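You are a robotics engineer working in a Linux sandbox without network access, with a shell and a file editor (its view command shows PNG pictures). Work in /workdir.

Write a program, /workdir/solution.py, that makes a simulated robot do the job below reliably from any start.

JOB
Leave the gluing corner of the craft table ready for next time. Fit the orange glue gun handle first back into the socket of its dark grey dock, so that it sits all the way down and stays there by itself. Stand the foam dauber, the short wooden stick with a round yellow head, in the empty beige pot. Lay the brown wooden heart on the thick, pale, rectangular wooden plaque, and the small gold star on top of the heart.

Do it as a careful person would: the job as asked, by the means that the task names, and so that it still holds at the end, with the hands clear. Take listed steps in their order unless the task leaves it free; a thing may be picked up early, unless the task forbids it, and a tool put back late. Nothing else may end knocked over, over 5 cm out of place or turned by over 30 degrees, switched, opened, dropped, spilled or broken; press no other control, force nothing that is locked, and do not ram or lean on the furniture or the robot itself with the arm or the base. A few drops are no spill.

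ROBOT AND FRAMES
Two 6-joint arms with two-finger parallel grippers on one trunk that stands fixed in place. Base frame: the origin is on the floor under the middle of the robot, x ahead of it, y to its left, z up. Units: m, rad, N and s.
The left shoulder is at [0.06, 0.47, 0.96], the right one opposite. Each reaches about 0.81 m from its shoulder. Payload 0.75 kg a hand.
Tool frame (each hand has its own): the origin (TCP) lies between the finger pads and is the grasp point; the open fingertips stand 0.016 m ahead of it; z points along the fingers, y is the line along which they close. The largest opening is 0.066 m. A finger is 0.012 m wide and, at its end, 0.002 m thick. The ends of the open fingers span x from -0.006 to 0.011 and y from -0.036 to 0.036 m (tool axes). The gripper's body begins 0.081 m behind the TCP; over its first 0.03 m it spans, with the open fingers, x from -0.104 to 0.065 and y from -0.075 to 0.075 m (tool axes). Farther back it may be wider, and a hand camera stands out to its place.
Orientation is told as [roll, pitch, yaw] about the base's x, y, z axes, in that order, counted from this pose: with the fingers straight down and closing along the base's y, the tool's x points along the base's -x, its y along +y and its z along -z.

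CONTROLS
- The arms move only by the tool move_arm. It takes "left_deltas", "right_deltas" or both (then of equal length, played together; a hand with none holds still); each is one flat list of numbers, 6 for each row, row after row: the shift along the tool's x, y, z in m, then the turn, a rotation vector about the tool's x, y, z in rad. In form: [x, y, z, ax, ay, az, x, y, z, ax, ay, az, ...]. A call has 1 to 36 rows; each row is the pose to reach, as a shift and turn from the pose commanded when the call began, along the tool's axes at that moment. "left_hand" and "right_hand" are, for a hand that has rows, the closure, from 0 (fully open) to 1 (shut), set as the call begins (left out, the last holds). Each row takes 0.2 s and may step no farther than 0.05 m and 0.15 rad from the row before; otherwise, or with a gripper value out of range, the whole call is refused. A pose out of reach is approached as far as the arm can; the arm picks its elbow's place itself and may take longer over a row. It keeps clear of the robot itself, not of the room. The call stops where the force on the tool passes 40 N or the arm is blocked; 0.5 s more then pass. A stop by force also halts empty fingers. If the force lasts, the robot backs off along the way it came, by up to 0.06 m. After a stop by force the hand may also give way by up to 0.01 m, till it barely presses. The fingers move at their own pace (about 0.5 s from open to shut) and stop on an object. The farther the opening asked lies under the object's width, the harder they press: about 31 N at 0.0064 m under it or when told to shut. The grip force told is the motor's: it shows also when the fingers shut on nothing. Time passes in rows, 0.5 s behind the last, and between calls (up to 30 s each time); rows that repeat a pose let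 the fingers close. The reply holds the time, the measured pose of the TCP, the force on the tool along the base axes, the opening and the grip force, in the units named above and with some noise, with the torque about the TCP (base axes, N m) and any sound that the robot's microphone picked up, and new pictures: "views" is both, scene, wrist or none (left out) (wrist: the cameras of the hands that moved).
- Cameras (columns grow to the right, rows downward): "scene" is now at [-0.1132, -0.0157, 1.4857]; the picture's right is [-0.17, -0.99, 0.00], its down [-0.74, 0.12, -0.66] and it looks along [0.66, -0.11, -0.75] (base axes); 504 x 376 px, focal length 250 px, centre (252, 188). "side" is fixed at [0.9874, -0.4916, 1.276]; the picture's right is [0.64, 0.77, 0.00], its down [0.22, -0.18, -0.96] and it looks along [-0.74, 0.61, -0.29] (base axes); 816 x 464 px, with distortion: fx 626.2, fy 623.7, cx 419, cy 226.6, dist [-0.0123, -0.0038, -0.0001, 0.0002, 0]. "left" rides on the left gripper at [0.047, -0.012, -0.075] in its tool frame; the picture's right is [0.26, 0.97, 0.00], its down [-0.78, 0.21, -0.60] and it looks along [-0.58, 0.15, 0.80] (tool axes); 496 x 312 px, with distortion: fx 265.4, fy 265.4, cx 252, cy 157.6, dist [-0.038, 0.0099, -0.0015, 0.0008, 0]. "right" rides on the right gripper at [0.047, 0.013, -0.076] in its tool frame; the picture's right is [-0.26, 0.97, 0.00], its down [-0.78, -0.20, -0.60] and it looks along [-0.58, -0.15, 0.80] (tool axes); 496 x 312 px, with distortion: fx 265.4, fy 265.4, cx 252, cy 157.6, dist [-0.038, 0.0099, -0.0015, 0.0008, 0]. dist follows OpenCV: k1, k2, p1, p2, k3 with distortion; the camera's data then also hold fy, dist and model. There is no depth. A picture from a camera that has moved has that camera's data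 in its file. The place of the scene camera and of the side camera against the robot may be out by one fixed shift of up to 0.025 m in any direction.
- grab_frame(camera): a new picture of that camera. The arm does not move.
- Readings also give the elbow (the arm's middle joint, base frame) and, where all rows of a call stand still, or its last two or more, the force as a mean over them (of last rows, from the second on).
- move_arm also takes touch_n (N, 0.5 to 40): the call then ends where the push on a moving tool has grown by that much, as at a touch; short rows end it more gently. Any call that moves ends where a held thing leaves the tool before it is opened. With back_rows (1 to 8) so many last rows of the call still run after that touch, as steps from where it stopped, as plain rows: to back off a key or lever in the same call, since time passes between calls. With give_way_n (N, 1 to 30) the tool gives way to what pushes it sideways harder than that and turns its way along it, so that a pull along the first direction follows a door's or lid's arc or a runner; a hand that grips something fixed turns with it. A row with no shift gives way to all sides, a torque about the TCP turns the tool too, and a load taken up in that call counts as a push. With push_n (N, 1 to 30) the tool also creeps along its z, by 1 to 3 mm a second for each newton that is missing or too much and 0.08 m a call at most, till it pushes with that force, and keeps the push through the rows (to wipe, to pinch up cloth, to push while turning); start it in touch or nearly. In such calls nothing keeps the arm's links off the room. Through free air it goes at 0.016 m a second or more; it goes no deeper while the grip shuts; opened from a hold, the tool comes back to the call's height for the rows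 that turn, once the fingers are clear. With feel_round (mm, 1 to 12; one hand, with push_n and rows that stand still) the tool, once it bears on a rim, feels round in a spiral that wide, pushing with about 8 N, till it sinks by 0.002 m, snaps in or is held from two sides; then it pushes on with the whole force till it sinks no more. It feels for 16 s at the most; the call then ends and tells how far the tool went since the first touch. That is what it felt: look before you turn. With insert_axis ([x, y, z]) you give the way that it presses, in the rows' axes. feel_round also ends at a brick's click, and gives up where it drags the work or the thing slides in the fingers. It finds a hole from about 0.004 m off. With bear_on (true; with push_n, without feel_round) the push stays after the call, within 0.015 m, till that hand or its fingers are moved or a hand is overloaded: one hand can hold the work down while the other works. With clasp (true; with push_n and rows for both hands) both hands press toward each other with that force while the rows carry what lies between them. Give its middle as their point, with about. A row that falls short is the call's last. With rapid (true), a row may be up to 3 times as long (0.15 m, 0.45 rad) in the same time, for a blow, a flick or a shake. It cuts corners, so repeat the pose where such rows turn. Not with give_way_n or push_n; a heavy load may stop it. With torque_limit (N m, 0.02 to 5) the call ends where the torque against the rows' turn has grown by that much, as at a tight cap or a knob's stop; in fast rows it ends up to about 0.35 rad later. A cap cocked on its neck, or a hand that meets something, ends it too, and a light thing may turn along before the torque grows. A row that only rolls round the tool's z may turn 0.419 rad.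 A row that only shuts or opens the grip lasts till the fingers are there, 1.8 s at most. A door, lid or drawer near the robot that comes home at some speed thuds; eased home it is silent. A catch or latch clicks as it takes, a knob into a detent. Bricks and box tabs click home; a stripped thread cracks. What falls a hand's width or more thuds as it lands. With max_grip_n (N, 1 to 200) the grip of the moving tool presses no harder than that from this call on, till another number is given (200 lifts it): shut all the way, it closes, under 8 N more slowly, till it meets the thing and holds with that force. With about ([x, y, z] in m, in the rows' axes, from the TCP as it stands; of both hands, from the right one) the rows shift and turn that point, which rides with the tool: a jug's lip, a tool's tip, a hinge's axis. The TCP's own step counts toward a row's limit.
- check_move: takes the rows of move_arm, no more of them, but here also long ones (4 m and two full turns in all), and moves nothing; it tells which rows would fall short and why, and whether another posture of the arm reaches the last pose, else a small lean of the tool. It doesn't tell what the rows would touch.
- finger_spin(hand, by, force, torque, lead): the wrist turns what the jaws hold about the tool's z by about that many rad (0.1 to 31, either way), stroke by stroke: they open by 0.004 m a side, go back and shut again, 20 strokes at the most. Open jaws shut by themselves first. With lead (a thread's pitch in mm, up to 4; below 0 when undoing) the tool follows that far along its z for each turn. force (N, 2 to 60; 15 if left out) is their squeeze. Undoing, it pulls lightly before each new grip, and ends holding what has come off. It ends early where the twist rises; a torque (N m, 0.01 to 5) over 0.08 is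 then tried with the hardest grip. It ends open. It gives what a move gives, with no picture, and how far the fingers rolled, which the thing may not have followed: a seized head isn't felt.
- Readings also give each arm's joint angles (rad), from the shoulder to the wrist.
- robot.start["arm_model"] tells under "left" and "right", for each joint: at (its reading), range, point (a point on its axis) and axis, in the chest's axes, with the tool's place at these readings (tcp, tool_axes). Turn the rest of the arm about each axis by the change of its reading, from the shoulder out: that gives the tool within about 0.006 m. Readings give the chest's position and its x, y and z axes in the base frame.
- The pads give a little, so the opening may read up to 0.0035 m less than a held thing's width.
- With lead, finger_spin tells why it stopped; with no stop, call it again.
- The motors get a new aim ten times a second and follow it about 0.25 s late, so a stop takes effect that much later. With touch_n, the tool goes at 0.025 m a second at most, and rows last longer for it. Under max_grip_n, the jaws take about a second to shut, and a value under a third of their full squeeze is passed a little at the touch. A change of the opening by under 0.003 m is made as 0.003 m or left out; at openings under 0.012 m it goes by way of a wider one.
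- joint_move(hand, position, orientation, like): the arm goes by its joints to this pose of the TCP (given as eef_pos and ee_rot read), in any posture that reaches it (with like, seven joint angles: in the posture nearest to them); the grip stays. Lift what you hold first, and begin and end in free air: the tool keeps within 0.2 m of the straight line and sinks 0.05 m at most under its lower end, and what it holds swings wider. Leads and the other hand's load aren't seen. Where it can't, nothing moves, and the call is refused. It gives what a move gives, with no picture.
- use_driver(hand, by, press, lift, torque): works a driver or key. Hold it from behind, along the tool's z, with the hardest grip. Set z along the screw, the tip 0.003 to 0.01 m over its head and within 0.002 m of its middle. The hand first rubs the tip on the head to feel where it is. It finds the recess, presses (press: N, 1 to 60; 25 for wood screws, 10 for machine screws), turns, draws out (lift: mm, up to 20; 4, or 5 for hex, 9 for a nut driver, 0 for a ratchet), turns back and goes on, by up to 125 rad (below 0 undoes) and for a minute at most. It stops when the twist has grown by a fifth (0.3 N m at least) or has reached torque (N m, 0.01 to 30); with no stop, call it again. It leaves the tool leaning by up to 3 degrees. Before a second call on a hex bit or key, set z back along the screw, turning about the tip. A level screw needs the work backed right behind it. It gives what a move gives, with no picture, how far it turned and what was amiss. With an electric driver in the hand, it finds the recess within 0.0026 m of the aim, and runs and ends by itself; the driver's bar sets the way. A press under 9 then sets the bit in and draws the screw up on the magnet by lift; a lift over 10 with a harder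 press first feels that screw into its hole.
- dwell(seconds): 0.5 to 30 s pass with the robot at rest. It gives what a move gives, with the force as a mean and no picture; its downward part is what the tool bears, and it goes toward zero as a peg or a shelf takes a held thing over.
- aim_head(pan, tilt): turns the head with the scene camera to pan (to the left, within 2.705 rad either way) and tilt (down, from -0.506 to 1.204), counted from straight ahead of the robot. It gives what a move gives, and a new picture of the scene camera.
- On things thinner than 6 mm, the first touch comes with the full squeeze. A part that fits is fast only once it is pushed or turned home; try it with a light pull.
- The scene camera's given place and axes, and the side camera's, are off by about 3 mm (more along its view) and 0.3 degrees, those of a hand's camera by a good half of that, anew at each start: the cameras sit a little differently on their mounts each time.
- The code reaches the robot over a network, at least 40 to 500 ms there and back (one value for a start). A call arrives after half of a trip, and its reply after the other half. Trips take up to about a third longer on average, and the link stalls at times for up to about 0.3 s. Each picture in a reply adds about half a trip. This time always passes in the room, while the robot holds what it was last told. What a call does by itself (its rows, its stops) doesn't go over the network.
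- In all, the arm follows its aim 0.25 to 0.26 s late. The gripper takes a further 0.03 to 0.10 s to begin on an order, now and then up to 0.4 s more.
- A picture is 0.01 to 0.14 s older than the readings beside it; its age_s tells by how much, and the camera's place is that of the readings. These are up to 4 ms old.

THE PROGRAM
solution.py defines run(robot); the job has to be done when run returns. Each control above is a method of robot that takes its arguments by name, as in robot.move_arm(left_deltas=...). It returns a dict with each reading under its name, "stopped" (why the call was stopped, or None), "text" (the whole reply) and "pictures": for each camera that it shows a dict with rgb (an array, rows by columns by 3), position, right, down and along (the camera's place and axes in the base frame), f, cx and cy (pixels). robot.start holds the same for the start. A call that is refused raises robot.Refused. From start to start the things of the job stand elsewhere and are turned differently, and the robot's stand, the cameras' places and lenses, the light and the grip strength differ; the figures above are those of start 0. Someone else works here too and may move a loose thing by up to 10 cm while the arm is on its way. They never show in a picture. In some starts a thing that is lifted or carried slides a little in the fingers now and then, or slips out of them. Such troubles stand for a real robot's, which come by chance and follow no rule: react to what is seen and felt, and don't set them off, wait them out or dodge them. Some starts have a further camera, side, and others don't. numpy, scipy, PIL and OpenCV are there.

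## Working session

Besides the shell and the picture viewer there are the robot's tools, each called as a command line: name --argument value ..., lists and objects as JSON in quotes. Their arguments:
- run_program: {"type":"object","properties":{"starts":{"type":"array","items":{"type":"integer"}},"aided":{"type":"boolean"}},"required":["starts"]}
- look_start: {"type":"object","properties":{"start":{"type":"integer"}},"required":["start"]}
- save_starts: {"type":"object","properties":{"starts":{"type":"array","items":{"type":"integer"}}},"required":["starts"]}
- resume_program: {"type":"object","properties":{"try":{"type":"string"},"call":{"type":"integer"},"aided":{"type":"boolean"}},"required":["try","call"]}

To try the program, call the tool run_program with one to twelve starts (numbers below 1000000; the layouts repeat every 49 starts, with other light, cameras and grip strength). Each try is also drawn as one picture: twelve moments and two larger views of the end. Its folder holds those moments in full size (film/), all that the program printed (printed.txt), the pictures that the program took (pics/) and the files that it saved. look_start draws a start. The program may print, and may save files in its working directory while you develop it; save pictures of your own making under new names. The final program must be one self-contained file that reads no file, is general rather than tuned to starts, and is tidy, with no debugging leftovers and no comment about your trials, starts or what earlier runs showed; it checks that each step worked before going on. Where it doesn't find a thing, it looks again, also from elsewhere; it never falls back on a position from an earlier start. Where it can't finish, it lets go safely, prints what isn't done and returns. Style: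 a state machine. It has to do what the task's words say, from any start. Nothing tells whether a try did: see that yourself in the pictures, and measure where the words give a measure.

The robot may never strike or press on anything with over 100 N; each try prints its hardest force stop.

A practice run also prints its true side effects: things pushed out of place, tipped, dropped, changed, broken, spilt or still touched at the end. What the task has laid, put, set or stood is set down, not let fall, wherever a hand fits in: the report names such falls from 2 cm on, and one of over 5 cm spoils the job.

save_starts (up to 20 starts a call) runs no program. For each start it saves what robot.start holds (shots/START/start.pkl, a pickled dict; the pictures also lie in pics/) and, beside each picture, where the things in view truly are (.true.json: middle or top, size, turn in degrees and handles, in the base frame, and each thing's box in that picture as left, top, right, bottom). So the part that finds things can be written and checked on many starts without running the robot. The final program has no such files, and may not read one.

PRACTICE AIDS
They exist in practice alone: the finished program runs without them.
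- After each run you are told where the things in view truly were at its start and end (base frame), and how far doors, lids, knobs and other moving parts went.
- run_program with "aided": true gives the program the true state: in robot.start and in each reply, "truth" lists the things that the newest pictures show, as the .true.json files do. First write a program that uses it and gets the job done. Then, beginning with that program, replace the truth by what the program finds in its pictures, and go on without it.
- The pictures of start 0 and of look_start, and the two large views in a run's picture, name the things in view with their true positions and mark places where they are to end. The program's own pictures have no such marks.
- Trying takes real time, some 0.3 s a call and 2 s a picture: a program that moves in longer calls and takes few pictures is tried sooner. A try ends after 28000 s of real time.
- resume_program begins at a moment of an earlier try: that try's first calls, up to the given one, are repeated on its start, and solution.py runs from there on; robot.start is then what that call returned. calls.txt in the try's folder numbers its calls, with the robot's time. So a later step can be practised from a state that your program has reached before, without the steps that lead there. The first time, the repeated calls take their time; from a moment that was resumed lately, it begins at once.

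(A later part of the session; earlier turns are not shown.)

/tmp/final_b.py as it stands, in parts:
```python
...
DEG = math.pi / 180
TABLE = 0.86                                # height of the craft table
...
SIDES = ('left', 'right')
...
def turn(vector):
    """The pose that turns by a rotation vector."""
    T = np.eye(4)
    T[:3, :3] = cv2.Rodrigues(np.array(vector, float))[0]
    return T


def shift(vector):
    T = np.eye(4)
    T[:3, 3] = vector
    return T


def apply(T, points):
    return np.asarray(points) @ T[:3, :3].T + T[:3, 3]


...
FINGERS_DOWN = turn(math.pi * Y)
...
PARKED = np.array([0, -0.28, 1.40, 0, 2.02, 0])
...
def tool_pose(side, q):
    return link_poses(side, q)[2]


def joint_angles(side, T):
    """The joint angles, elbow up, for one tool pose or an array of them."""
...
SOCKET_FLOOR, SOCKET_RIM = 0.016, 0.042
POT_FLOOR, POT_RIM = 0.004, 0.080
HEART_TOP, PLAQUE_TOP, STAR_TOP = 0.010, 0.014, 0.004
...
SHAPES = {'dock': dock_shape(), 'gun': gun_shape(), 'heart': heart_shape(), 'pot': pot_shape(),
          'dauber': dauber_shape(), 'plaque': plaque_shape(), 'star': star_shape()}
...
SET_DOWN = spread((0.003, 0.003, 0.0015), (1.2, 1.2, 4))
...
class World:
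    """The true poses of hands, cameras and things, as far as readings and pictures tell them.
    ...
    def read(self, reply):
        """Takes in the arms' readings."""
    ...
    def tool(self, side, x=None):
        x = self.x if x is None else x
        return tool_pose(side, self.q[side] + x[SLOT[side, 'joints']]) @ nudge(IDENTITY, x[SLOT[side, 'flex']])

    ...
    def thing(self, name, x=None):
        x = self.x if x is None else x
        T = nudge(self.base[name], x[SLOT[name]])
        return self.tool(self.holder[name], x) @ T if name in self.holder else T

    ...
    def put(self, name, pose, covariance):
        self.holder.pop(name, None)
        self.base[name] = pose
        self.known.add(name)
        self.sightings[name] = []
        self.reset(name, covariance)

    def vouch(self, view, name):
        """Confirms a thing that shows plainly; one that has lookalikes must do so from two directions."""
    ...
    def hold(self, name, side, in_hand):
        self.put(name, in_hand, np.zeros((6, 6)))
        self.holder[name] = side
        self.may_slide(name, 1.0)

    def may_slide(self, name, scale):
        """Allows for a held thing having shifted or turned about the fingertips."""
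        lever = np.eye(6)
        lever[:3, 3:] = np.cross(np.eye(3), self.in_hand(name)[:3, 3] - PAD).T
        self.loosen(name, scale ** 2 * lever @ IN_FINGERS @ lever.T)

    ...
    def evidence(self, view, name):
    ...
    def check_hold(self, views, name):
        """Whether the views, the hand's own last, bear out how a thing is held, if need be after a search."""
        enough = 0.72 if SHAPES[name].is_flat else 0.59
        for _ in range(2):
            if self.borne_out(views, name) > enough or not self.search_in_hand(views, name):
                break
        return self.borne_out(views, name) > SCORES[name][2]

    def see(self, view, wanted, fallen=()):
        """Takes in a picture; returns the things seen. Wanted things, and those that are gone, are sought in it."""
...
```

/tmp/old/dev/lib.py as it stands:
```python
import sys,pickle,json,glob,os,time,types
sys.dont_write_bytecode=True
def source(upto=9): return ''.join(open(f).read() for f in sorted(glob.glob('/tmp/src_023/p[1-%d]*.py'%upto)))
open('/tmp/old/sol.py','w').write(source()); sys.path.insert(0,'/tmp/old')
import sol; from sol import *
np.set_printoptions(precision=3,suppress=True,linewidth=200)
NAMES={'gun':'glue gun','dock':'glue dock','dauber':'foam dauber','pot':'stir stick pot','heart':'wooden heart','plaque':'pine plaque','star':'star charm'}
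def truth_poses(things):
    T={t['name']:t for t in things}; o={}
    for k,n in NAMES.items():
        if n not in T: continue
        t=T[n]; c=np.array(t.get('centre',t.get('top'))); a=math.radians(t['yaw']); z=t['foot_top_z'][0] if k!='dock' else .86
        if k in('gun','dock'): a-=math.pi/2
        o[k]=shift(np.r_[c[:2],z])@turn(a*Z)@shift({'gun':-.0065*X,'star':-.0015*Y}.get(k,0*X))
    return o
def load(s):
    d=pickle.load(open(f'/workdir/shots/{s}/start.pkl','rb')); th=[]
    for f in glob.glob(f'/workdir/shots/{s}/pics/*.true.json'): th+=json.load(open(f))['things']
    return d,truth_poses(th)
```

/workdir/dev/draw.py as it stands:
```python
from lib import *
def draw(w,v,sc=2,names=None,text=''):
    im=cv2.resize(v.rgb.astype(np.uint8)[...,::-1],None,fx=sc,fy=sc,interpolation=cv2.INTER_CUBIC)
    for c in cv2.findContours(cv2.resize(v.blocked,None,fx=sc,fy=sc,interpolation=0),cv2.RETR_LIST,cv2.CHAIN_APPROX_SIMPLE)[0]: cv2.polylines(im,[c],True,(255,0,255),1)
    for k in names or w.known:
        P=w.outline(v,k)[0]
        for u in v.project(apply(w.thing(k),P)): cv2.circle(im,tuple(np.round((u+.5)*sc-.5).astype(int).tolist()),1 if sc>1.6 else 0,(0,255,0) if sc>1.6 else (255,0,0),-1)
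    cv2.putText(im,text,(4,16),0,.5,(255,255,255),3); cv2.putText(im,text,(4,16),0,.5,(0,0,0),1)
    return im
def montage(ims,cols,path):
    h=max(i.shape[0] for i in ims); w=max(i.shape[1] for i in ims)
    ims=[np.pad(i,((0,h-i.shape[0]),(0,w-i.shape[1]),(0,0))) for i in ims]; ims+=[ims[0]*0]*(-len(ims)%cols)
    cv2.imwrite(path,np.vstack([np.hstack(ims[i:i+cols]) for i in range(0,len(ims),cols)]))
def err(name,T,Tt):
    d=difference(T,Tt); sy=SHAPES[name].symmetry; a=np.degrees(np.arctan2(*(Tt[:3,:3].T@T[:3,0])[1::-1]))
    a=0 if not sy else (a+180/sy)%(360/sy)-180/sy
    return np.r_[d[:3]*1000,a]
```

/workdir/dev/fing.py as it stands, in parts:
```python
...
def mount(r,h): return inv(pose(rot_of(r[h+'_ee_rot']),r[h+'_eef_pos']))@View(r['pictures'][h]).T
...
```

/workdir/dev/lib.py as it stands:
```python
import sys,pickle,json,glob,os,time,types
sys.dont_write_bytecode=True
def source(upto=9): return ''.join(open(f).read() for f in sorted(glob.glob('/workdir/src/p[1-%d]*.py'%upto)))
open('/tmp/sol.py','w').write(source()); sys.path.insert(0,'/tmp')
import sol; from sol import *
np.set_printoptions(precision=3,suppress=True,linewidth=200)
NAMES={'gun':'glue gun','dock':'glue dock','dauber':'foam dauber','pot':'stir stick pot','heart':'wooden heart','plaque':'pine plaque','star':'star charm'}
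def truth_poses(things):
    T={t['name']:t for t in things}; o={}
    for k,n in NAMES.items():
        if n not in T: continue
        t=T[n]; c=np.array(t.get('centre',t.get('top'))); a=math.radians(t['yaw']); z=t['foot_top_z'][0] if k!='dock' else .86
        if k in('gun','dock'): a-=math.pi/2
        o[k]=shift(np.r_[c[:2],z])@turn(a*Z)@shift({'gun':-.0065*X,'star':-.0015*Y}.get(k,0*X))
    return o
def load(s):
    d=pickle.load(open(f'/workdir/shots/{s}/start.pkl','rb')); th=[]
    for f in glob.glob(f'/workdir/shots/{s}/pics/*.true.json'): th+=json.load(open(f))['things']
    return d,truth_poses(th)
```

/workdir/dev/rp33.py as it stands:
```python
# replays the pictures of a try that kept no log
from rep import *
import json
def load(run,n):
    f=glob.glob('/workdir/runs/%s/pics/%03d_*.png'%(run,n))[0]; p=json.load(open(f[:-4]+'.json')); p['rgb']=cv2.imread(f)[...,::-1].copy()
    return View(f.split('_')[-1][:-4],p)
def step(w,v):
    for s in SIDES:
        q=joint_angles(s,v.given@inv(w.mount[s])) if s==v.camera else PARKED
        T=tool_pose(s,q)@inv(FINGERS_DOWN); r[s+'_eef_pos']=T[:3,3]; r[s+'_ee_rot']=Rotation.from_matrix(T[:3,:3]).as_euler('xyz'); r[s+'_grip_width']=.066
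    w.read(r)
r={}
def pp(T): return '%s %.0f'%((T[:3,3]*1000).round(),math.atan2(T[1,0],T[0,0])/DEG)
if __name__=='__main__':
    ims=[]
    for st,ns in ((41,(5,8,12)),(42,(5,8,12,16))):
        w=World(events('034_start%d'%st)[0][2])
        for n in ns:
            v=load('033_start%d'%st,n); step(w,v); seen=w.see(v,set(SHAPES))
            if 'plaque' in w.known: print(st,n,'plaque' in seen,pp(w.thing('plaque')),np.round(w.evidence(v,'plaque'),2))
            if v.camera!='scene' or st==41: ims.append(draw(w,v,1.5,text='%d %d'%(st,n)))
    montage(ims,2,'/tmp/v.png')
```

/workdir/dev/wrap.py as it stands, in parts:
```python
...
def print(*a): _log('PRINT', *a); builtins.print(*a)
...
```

```bash
cd /workdir/dev; cat rep.py; cat pq_search.py; cat pq_make.py | head -40
```

```text
# replay helpers
from draw import *
import copy
def events(run):
    d=glob.glob('/workdir/runs/%s*'%run); assert len(d)==1,d
    import builtins
    class U(pickle.Unpickler):
        def find_class(s,m,n):
            try: return super().find_class(m,n)
            except Exception: return getattr(sol,n)
    return U(open(d[0]+'/ev.pkl','rb')).load()
def world(snap):
    w=World.__new__(World); vars(w).update(copy.deepcopy(snap)); w.overview=None; vars(w).setdefault("table_look",{}); vars(w).setdefault("sightings",{k:[] for k in w.base}); return w
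def sees(ev):
    pics={e[1]:e[2] for e in ev if e[0]=='pic'}; calls={e[1]:e[4] for e in ev if e[0]=='call'}
    return {e[1]:dict(cam=e[2],wanted=e[3],fallen=e[4],before=e[5],after=e[6],seen=e[7],pic=pics[e[1]][e[2]],reply=calls[e[1]]) for e in ev if e[0]=='see'}
if __name__=='__main__':
    S=sees(events(sys.argv[1])); ims=[]; mode=os.environ.get('M','after'); sc=float(os.environ.get('S',1.25))
    for n in map(int,sys.argv[2:]):
        s=S[n]; v=View(s['cam'],s['pic'])
        if mode=='redo':
            w=world(s['before']); seen=w.see(v,s['wanted'],s['fallen']); print(n,seen,{k:np.round(w.evidence(v,k),2).tolist() for k in w.known if w.outline(v,k)[2]>.1})
        else: w=world(s[mode])
        w.prepare(v); ims.append(draw(w,v,sc,text='%d %s'%(n,s['cam'])))
    montage(ims,int(os.environ.get('C',2)),'/tmp/v.png')
# what the search makes of each view when it knows nothing of the plaque
from rep import *
def off(A,B): return norm(A[:2,3]-B[:2,3]),abs((math.atan2(*(B[:3,:3].T@A[:3,0])[1::-1])/DEG+90)%180-90)
def one(f):
    T,views=pickle.load(open(f,'rb')); res=[]
    for n,cam,pic,snap,wanted in views:
        w=world(snap); v=View(cam,pic); held=dict(w.holder); w.put('plaque',T,spread((.004,.004,.0004),(.3,.3,2))); w.prepare(v); w.fit_afresh(v,'plaque',.004); te=tuple(w.evidence(v,'plaque'))
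        if te[0]<.6 or held and 'heart' not in held: continue
        w=world(snap); w.known.discard('plaque'); w.confirmed.discard('plaque'); w.prepare(v); t=time.time(); ok=w.search(v,'plaque'); e=v.eye-T[:3,3]
        res.append(dict(run=f[8:-4],n=n,true=te,held=held,ok=ok,off=off(w.thing('plaque'),T) if ok else None,ev=tuple(w.evidence(v,'plaque')) if ok else None,el=math.degrees(math.atan2(e[2],norm(e[:2]))),dist=norm(e),t=time.time()-t))
    return res
def report(R):
    sc=lambda e:Evidence(*e).score
    for nm,sel in (('free whole',lambda r:not r['held'] and r['true'][0]>.8),('free part',lambda r:not r['held'] and r['true'][0]<=.8),('heart held',lambda r:'heart' in r['held'])):
        L=[r for r in R if sel(r)]; good=[r for r in L if r['ok'] and r['off'][0]<.008 and r['off'][1]<8]; bad=[r for r in L if r['ok'] and r not in good]
        print(nm,len(L),'true',len(good),'false',len(bad),'none',len(L)-len(good)-len(bad),'| true score 2,10,50',np.percentile([sc(r['true']) for r in L],[2,10,50]),'colour',np.percentile([r['true'][2] for r in L],[2,10,50]),'t %.1f'%np.mean([r['t'] for r in L]))
        if nm.startswith('free'):
            for r in bad: print('    ',r['run'],r['n'],'el%.0f d%.2f'%(r['el'],r['dist']),'off %.0f %.0f'%(r['off'][0]*1000,r['off'][1]),np.round(r['ev'],2),'true',np.round(r['true'],2))
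if __name__=='__main__':
    import multiprocessing as mp
    with mp.Pool(2) as p: R=sum(p.map(one,sorted(glob.glob('/tmp/pq/0*.pkl')),1),[])
    pickle.dump(R,open('/tmp/pq_s.pkl','wb')); report(R)
# for each logged try: the hand views that show the plaque's true place before the heart is on it
from rep import *
for f in sorted(glob.glob('/workdir/runs/0[23][0-9]_*/ev.pkl')):
    run=f.split('/')[-2]
    if run[:3]<'022' or run[:3]=='028': continue
    try: S=sees(events(run))
    except Exception as e: print(run,'bad',e); continue
    if not S: continue
    last=world(S[max(S)]['after'])
    if len(last.x)!=STATES or not {'plaque','heart'}<=last.known or min(S)>10: print(run,'skip'); continue
    T=last.thing('plaque')
    if norm(last.thing('heart')[:2,3]-T[:2,3])>.015: print(run,'unfinished'); continue
    out=[]; jumps=[]; prev=None
    for n,s in S.items():
        w=world(s['after'])
        if 'plaque' in w.known:
            P=w.thing('plaque'); d=norm(P[:2,3]-T[:2,3]); a=abs((math.atan2(*(T[:3,:3].T@P[:3,0])[1::-1])/DEG+90)%180-90)
            if (d>.01 or a>10) and s['cam']!='scene': jumps.append((n,int(d*1000),int(a),'C' if 'plaque' in w.confirmed else ''))
        if s['cam']=='scene' or 'dock' not in w.known: continue
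        if 'heart' in w.base and norm(w.thing('heart')[:2,3]-T[:2,3])<.05 and 'heart' not in w.holder: continue
        v=View(s['cam'],s['pic']); w.put('plaque',T,spread((.004,.004,.0004),(.3,.3,2))); w.prepare(v)
        if w.outline(v,'plaque')[2]>.45 and norm(v.eye-T[:3,3])<.5: out.append((n,s['cam'],s['pic'],s['after'],'plaque' in s['wanted']))
    pickle.dump((T,out),open('/tmp/pq/%s.pkl'%run,'wb'))
    edge=TABLE_EDGES-apply(inv(last.thing('dock'))@T,SHAPES['plaque'].solids.corners)[:,:2].max(0)
    if jumps or edge.min()<.01: print(run,len(out),'edge',(edge*1000).round(),jumps[:2],len(jumps),jumps[-1:] )
```

```bash
cd /workdir/dev; export PYTHONPATH=.:$PYTHONPATH; head -20 draw.py; cat > rp36.py <<'E'
from rp33 import *
ims=[]
w=World(pickle.load(open('/workdir/shots/191/start.pkl','rb')))
for n in (5,8,12,15,17,20,23):
    v=load('036_start191',n); step(w,v); seen=w.see(v,set(SHAPES) if n<16 else {'plaque'} if n<21 else {'gun'})
    if 'plaque' in w.known:
        if 'plaque' in seen and v.camera!='scene': w.vouch(v,'plaque')
        print(n,'plaque' in seen,pp(w.thing('plaque')),np.round(w.evidence(v,'plaque'),2),'plaque' in w.confirmed, 'heart',pp(w.thing('heart')) if 'heart' in w.known else '', 'dock', pp(w.thing('dock')))
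    if n in (12,17,20): ims.append(draw(w,v,1.5,text='%d'%n))
montage(ims,2,'/tmp/v.png')
E
python rp36.py
```

```text
from lib import *
def draw(w,v,sc=2,names=None,text=''):
    im=cv2.resize(v.rgb.astype(np.uint8)[...,::-1],None,fx=sc,fy=sc,interpolation=cv2.INTER_CUBIC)
    for c in cv2.findContours(cv2.resize(v.blocked,None,fx=sc,fy=sc,interpolation=0),cv2.RETR_LIST,cv2.CHAIN_APPROX_SIMPLE)[0]: cv2.polylines(im,[c],True,(255,0,255),1)
    for k in names or w.known:
        P=w.outline(v,k)[0]
        for u in v.project(apply(w.thing(k),P)): cv2.circle(im,tuple(np.round((u+.5)*sc-.5).astype(int).tolist()),1 if sc>1.6 else 0,(0,255,0) if sc>1.6 else (255,0,0),-1)
    cv2.putText(im,text,(4,16),0,.5,(255,255,255),3); cv2.putText(im,text,(4,16),0,.5,(0,0,0),1)
    return im
def montage(ims,cols,path):
    h=max(i.shape[0] for i in ims); w=max(i.shape[1] for i in ims)
    ims=[np.pad(i,((0,h-i.shape[0]),(0,w-i.shape[1]),(0,0))) for i in ims]; ims+=[ims[0]*0]*(-len(ims)%cols)
    cv2.imwrite(path,np.vstack([np.hstack(ims[i:i+cols]) for i in range(0,len(ims),cols)]))
def err(name,T,Tt):
    d=difference(T,Tt); sy=SHAPES[name].symmetry; a=np.degrees(np.arctan2(*(Tt[:3,:3].T@T[:3,0])[1::-1]))
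    a=0 if not sy else (a+180/sy)%(360/sy)-180/sy
    return np.r_[d[:3]*1000,a]
15 True [ 355. -173.  860.] 54 [1.   0.73 0.72] False heart [482. -94. 860.] 166 dock [623.  53. 860.] 180
17 True [ 357. -173.  860.] 52 [1.   0.89 0.94] False heart [483. -93. 860.] 166 dock [623.  53. 860.] 180
20 True [ 357. -173.  860.] 53 [1.   0.67 0.78] True heart [483. -93. 860.] 166 dock [624.  53. 860.] -180
23 False [ 357. -173.  860.] 53 [0. 0. 0.] True heart [484. -94. 860.] 166 dock [624.  53. 860.] -180
```

View /tmp/v.png

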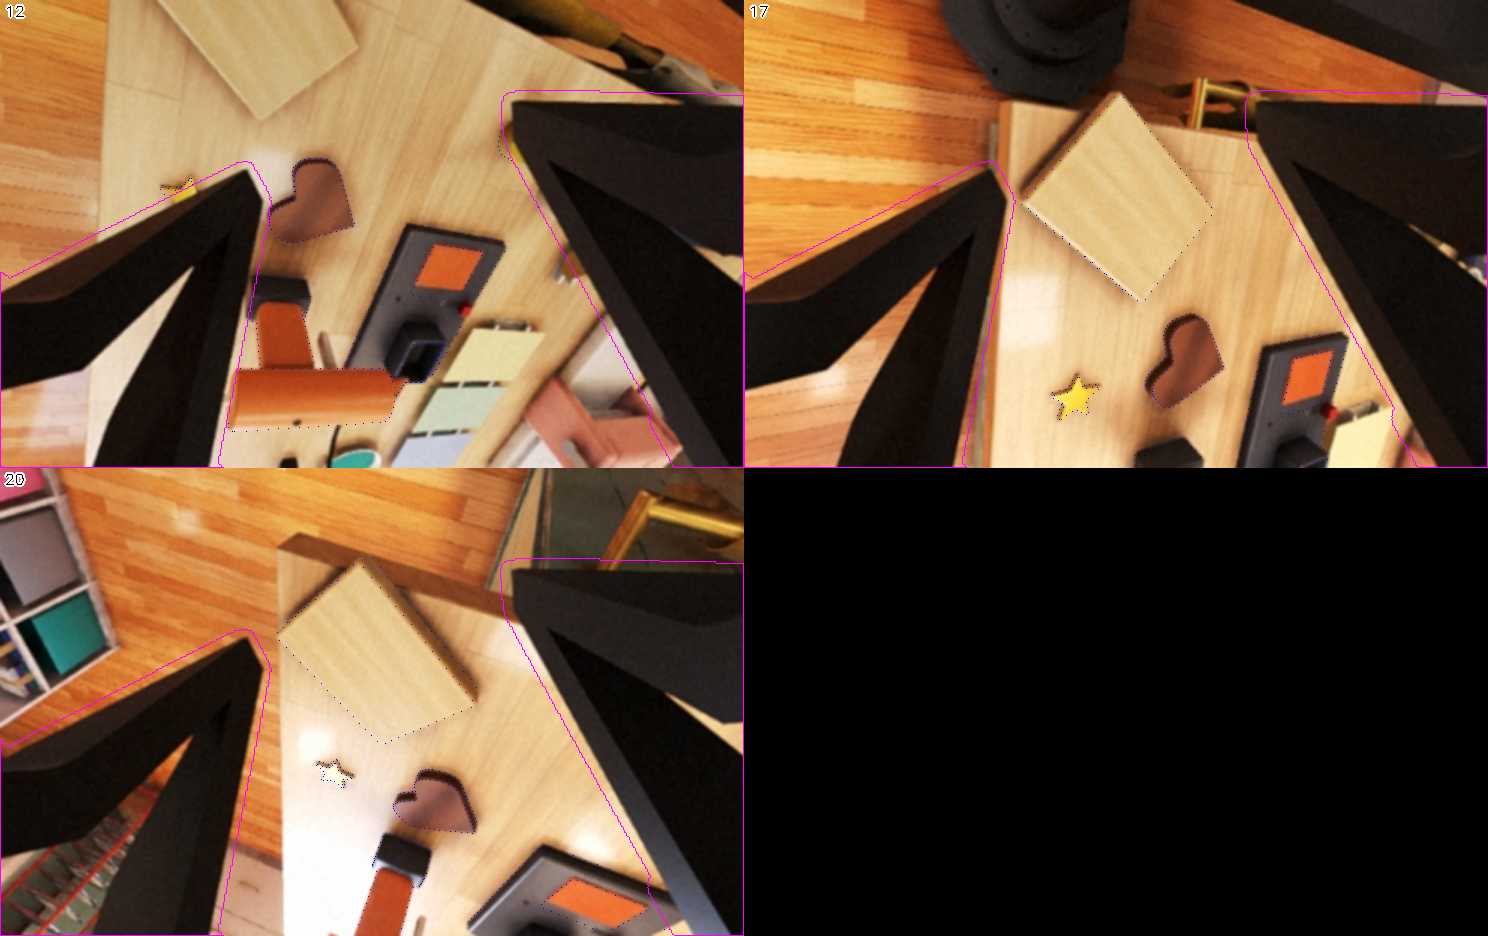

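```bash
cd /workdir/dev; export PYTHONPATH=.:$PYTHONPATH; cat > rp36.py <<'E'
from rp33 import *
RUN='036_start191'
ims=[]
w=World(pickle.load(open('/workdir/shots/191/start.pkl','rb')))
def setq(w,views,op):
    for s in SIDES:
        vs=[v for v in views if v.camera==s]
        q=joint_angles(s,vs[0].given@inv(w.mount[s])) if vs else PARKED
        T=tool_pose(s,q)@inv(FINGERS_DOWN); r[s+'_eef_pos']=T[:3,3]; r[s+'_ee_rot']=Rotation.from_matrix(T[:3,:3]).as_euler('xyz'); r[s+'_grip_width']=op.get(s,.066)
    w.read(r)
def rep(n,v,seen):
    print(n,v.camera,sorted(seen),'PLQ',pp(w.thing('plaque')),np.round(w.evidence(v,'plaque'),2),'HEART',pp(w.thing('heart')),np.round(w.evidence(v,'heart'),2))
for n in (5,8,12,15,17,20):
    v=load(RUN,n); step(w,v); seen=w.see(v,set(SHAPES) if n<16 else {'plaque'})
    for k in seen:
        if v.camera!='scene': w.vouch(v,k)
for n in (23,25): v=load(RUN,n); step(w,v); w.see(v,set())
w.put('gun',w.thing('dock')@shift(SOCKET_FLOOR*Z),SET_DOWN); w.put('dauber',w.thing('pot')@shift(POT_FLOOR*Z),SET_DOWN)
for n in (96,134): v=load(RUN,n); step(w,v); w.see(v,set())
for n in (137,139,142,144):
    v=load(RUN,n); step(w,v); rep(n,v,w.see(v,{'heart'}))
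H=inv(w.tool('right'))@w.thing('heart')
v=load(RUN,149); setq(w,[v],{'right':.059}); w.hold('heart','right',shift((0,0,0))@H); w.may_slide('heart',8); w.see(v,{'heart'}); print(w.check_hold([v],'heart'),w.check_hold([v],'heart')); rep(149,v,[]); ims.append(draw(w,v,1.5,text='149'))
for a,b in ((153,154),(158,159),(161,162)):
    vs=[load(RUN,a),load(RUN,b)]; setq(w,vs,{'right':.059}); w.may_slide('heart',.6)
    for n,v in zip((a,b),vs):
        seen=w.see(v,{'heart','plaque'}); rep(n,v,seen)
        if a!=158: ims.append(draw(w,v,1.5,text=str(n)))
    print(w.check_hold(vs,'heart'))
held=w.thing('heart'); w.put('heart',shift(np.r_[held[:2,3],TABLE+PLAQUE_TOP])@turn(math.atan2(held[1,0],held[0,0])*Z),SET_DOWN); w.confirmed.discard('heart')
vs=[load(RUN,170),load(RUN,171)]; setq(w,vs,{})
for n,v in zip((170,171),vs):
    seen=w.see(v,{'heart','plaque'}); rep(n,v,seen)
    if n==170: ims.append(draw(w,v,1.5,text=str(n)))
montage(ims,2,'/tmp/v.png')
E
python rp36.py
```

```text
137 right ['dock', 'gun', 'heart'] PLQ [ 357. -173.  860.] 53 [0. 0. 0.] HEART [483. -94. 860.] 166 [0.34 1.   1.  ]
139 right ['dock', 'gun', 'heart'] PLQ [ 357. -173.  860.] 53 [0. 0. 0.] HEART [483. -94. 860.] 165 [0.31 1.   1.  ]
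142 right ['dock', 'heart'] PLQ [ 357. -173.  860.] 53 [0. 0. 0.] HEART [483. -94. 860.] 165 [0.38 0.99 0.77]
144 right ['dock', 'heart'] PLQ [ 357. -173.  860.] 53 [0. 0. 0.] HEART [483. -94. 860.] 165 [0.47 0.99 0.71]
True True
149 right [] PLQ [ 357. -173.  860.] 53 [0. 0. 0.] HEART [483. -95. 896.] 165 [0.52 0.98 0.72]
153 left ['heart', 'plaque', 'star'] PLQ [ 357. -173.  860.] 53 [0.83 0.6  0.73] HEART [ 357. -172.  902.] 173 [0.35 0.92 0.84]
154 right ['dock', 'heart'] PLQ [ 357. -173.  860.] 53 [0. 0. 0.] HEART [ 357. -172.  902.] 173 [0.52 0.98 0.78]
True
158 left ['heart', 'plaque', 'star'] PLQ [ 357. -173.  860.] 53 [0.82 0.54 0.56] HEART [ 358. -173.  892.] 173 [0.39 0.92 1.  ]
159 right ['dock', 'heart'] PLQ [ 357. -173.  860.] 53 [0. 0. 0.] HEART [ 358. -173.  892.] 172 [0.52 0.97 0.67]
True
161 left ['heart', 'plaque', 'star'] PLQ [ 357. -173.  860.] 53 [0.81 0.63 0.54] HEART [ 357. -173.  880.] 172 [0.37 0.87 1.  ]
162 right ['dock', 'heart', 'plaque'] PLQ [ 357. -173.  860.] 53 [0.32 0.83 0.36] HEART [ 357. -173.  880.] 172 [0.52 0.96 0.56]
True
170 left ['heart', 'plaque', 'star'] PLQ [ 357. -173.  860.] 53 [0.94 0.68 0.78] HEART [ 364. -165.  874.] 174 [1.   0.98 1.  ]
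171 right ['dock', 'gun', 'heart', 'plaque', 'star'] PLQ [ 357. -173.  860.] 53 [0.36 0.63 0.54] HEART [ 364. -165.  874.] 174 [0.31 0.99 1.  ]
```

View /tmp/v.png

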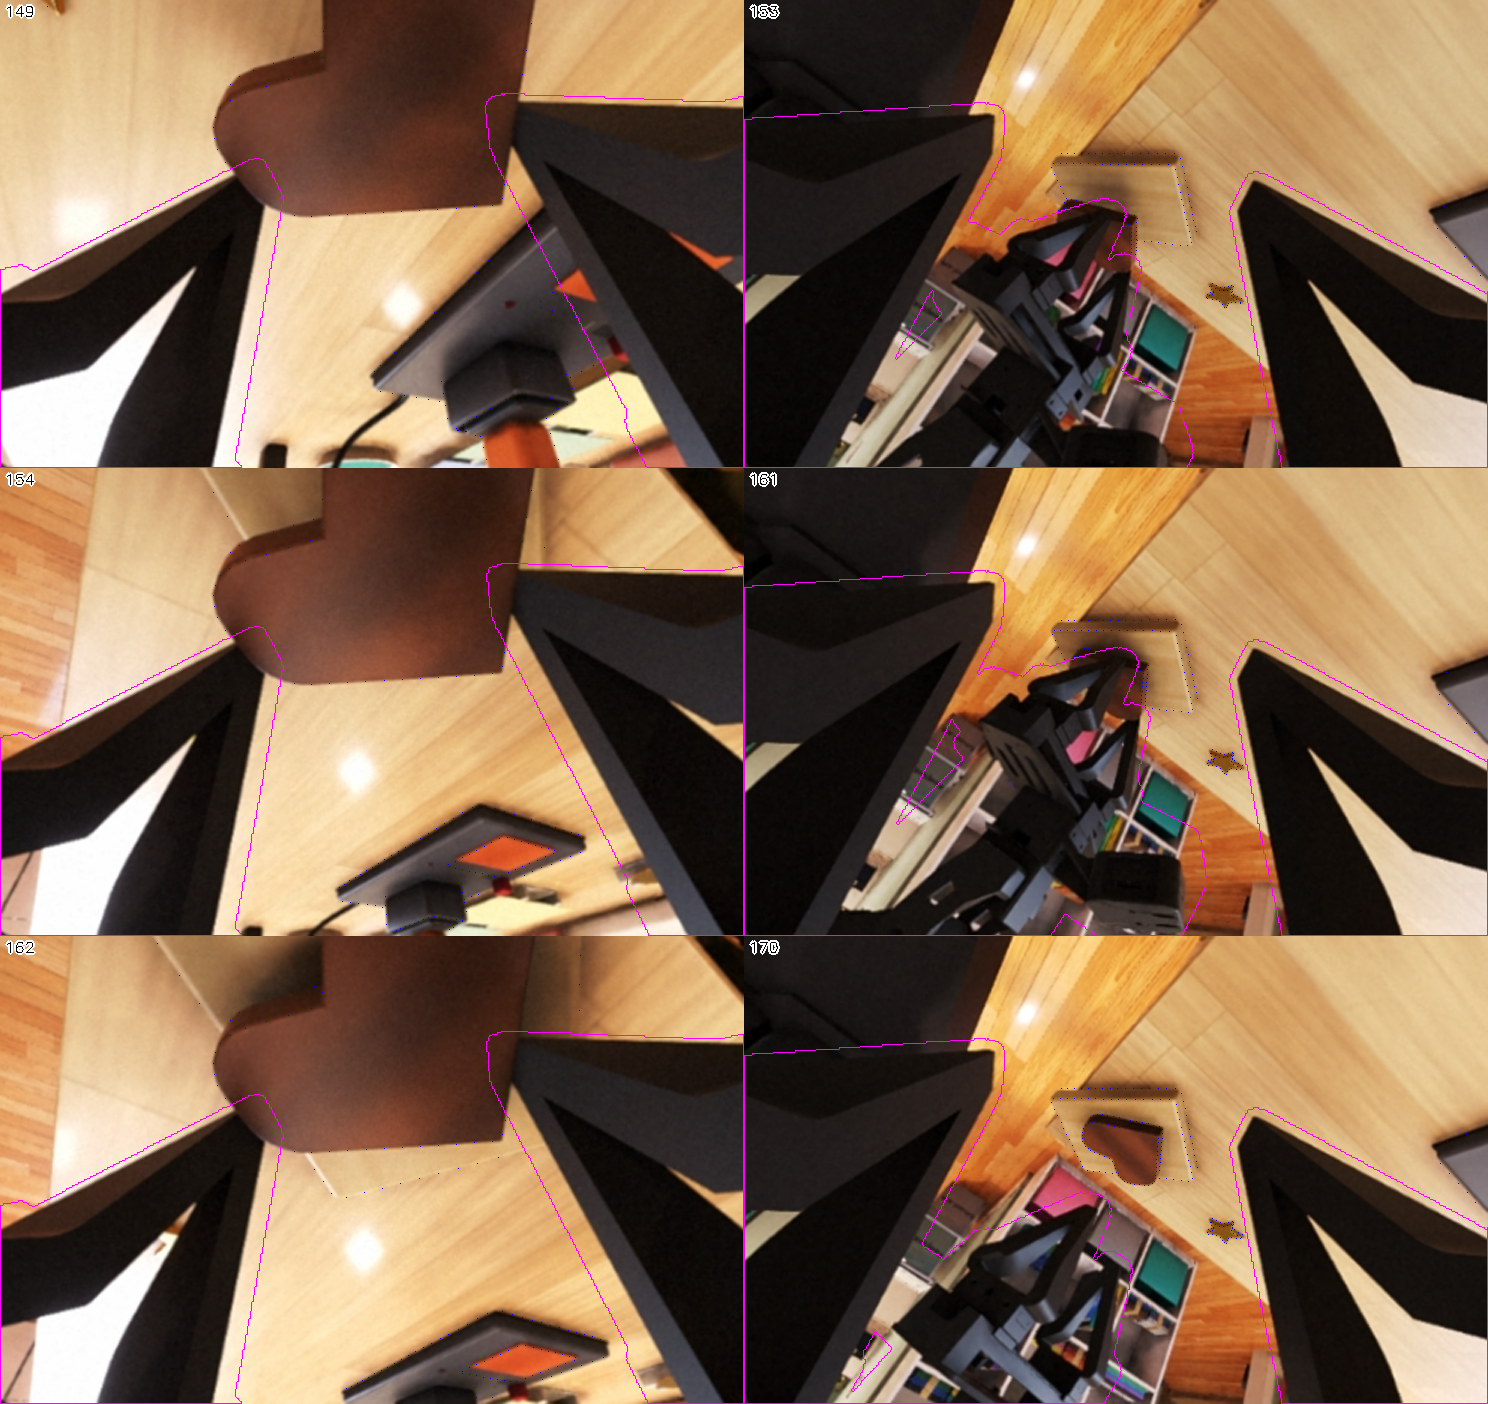

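```bash
cd /workdir/dev; export PYTHONPATH=.:$PYTHONPATH; cat > /tmp/over.py <<'E'
from lib import *
def P(x,y,a): return shift((x,y,0))@turn(a*DEG*Z)
pts=apply(inv(P(.353,-.175,53))@P(.364,-.165,173),SHAPES['heart'].solids.corners)
print('margin to the plaque edges, mm',((np.array([.0546,.0422])-abs(pts[:,:2]).max(0))*1000).round(1))
E
python /tmp/over.py; cmp /workdir/solution.py /tmp/final_b.py && echo same
```

```text
margin to the plaque edges, mm [10.2 -1.9]
same
```

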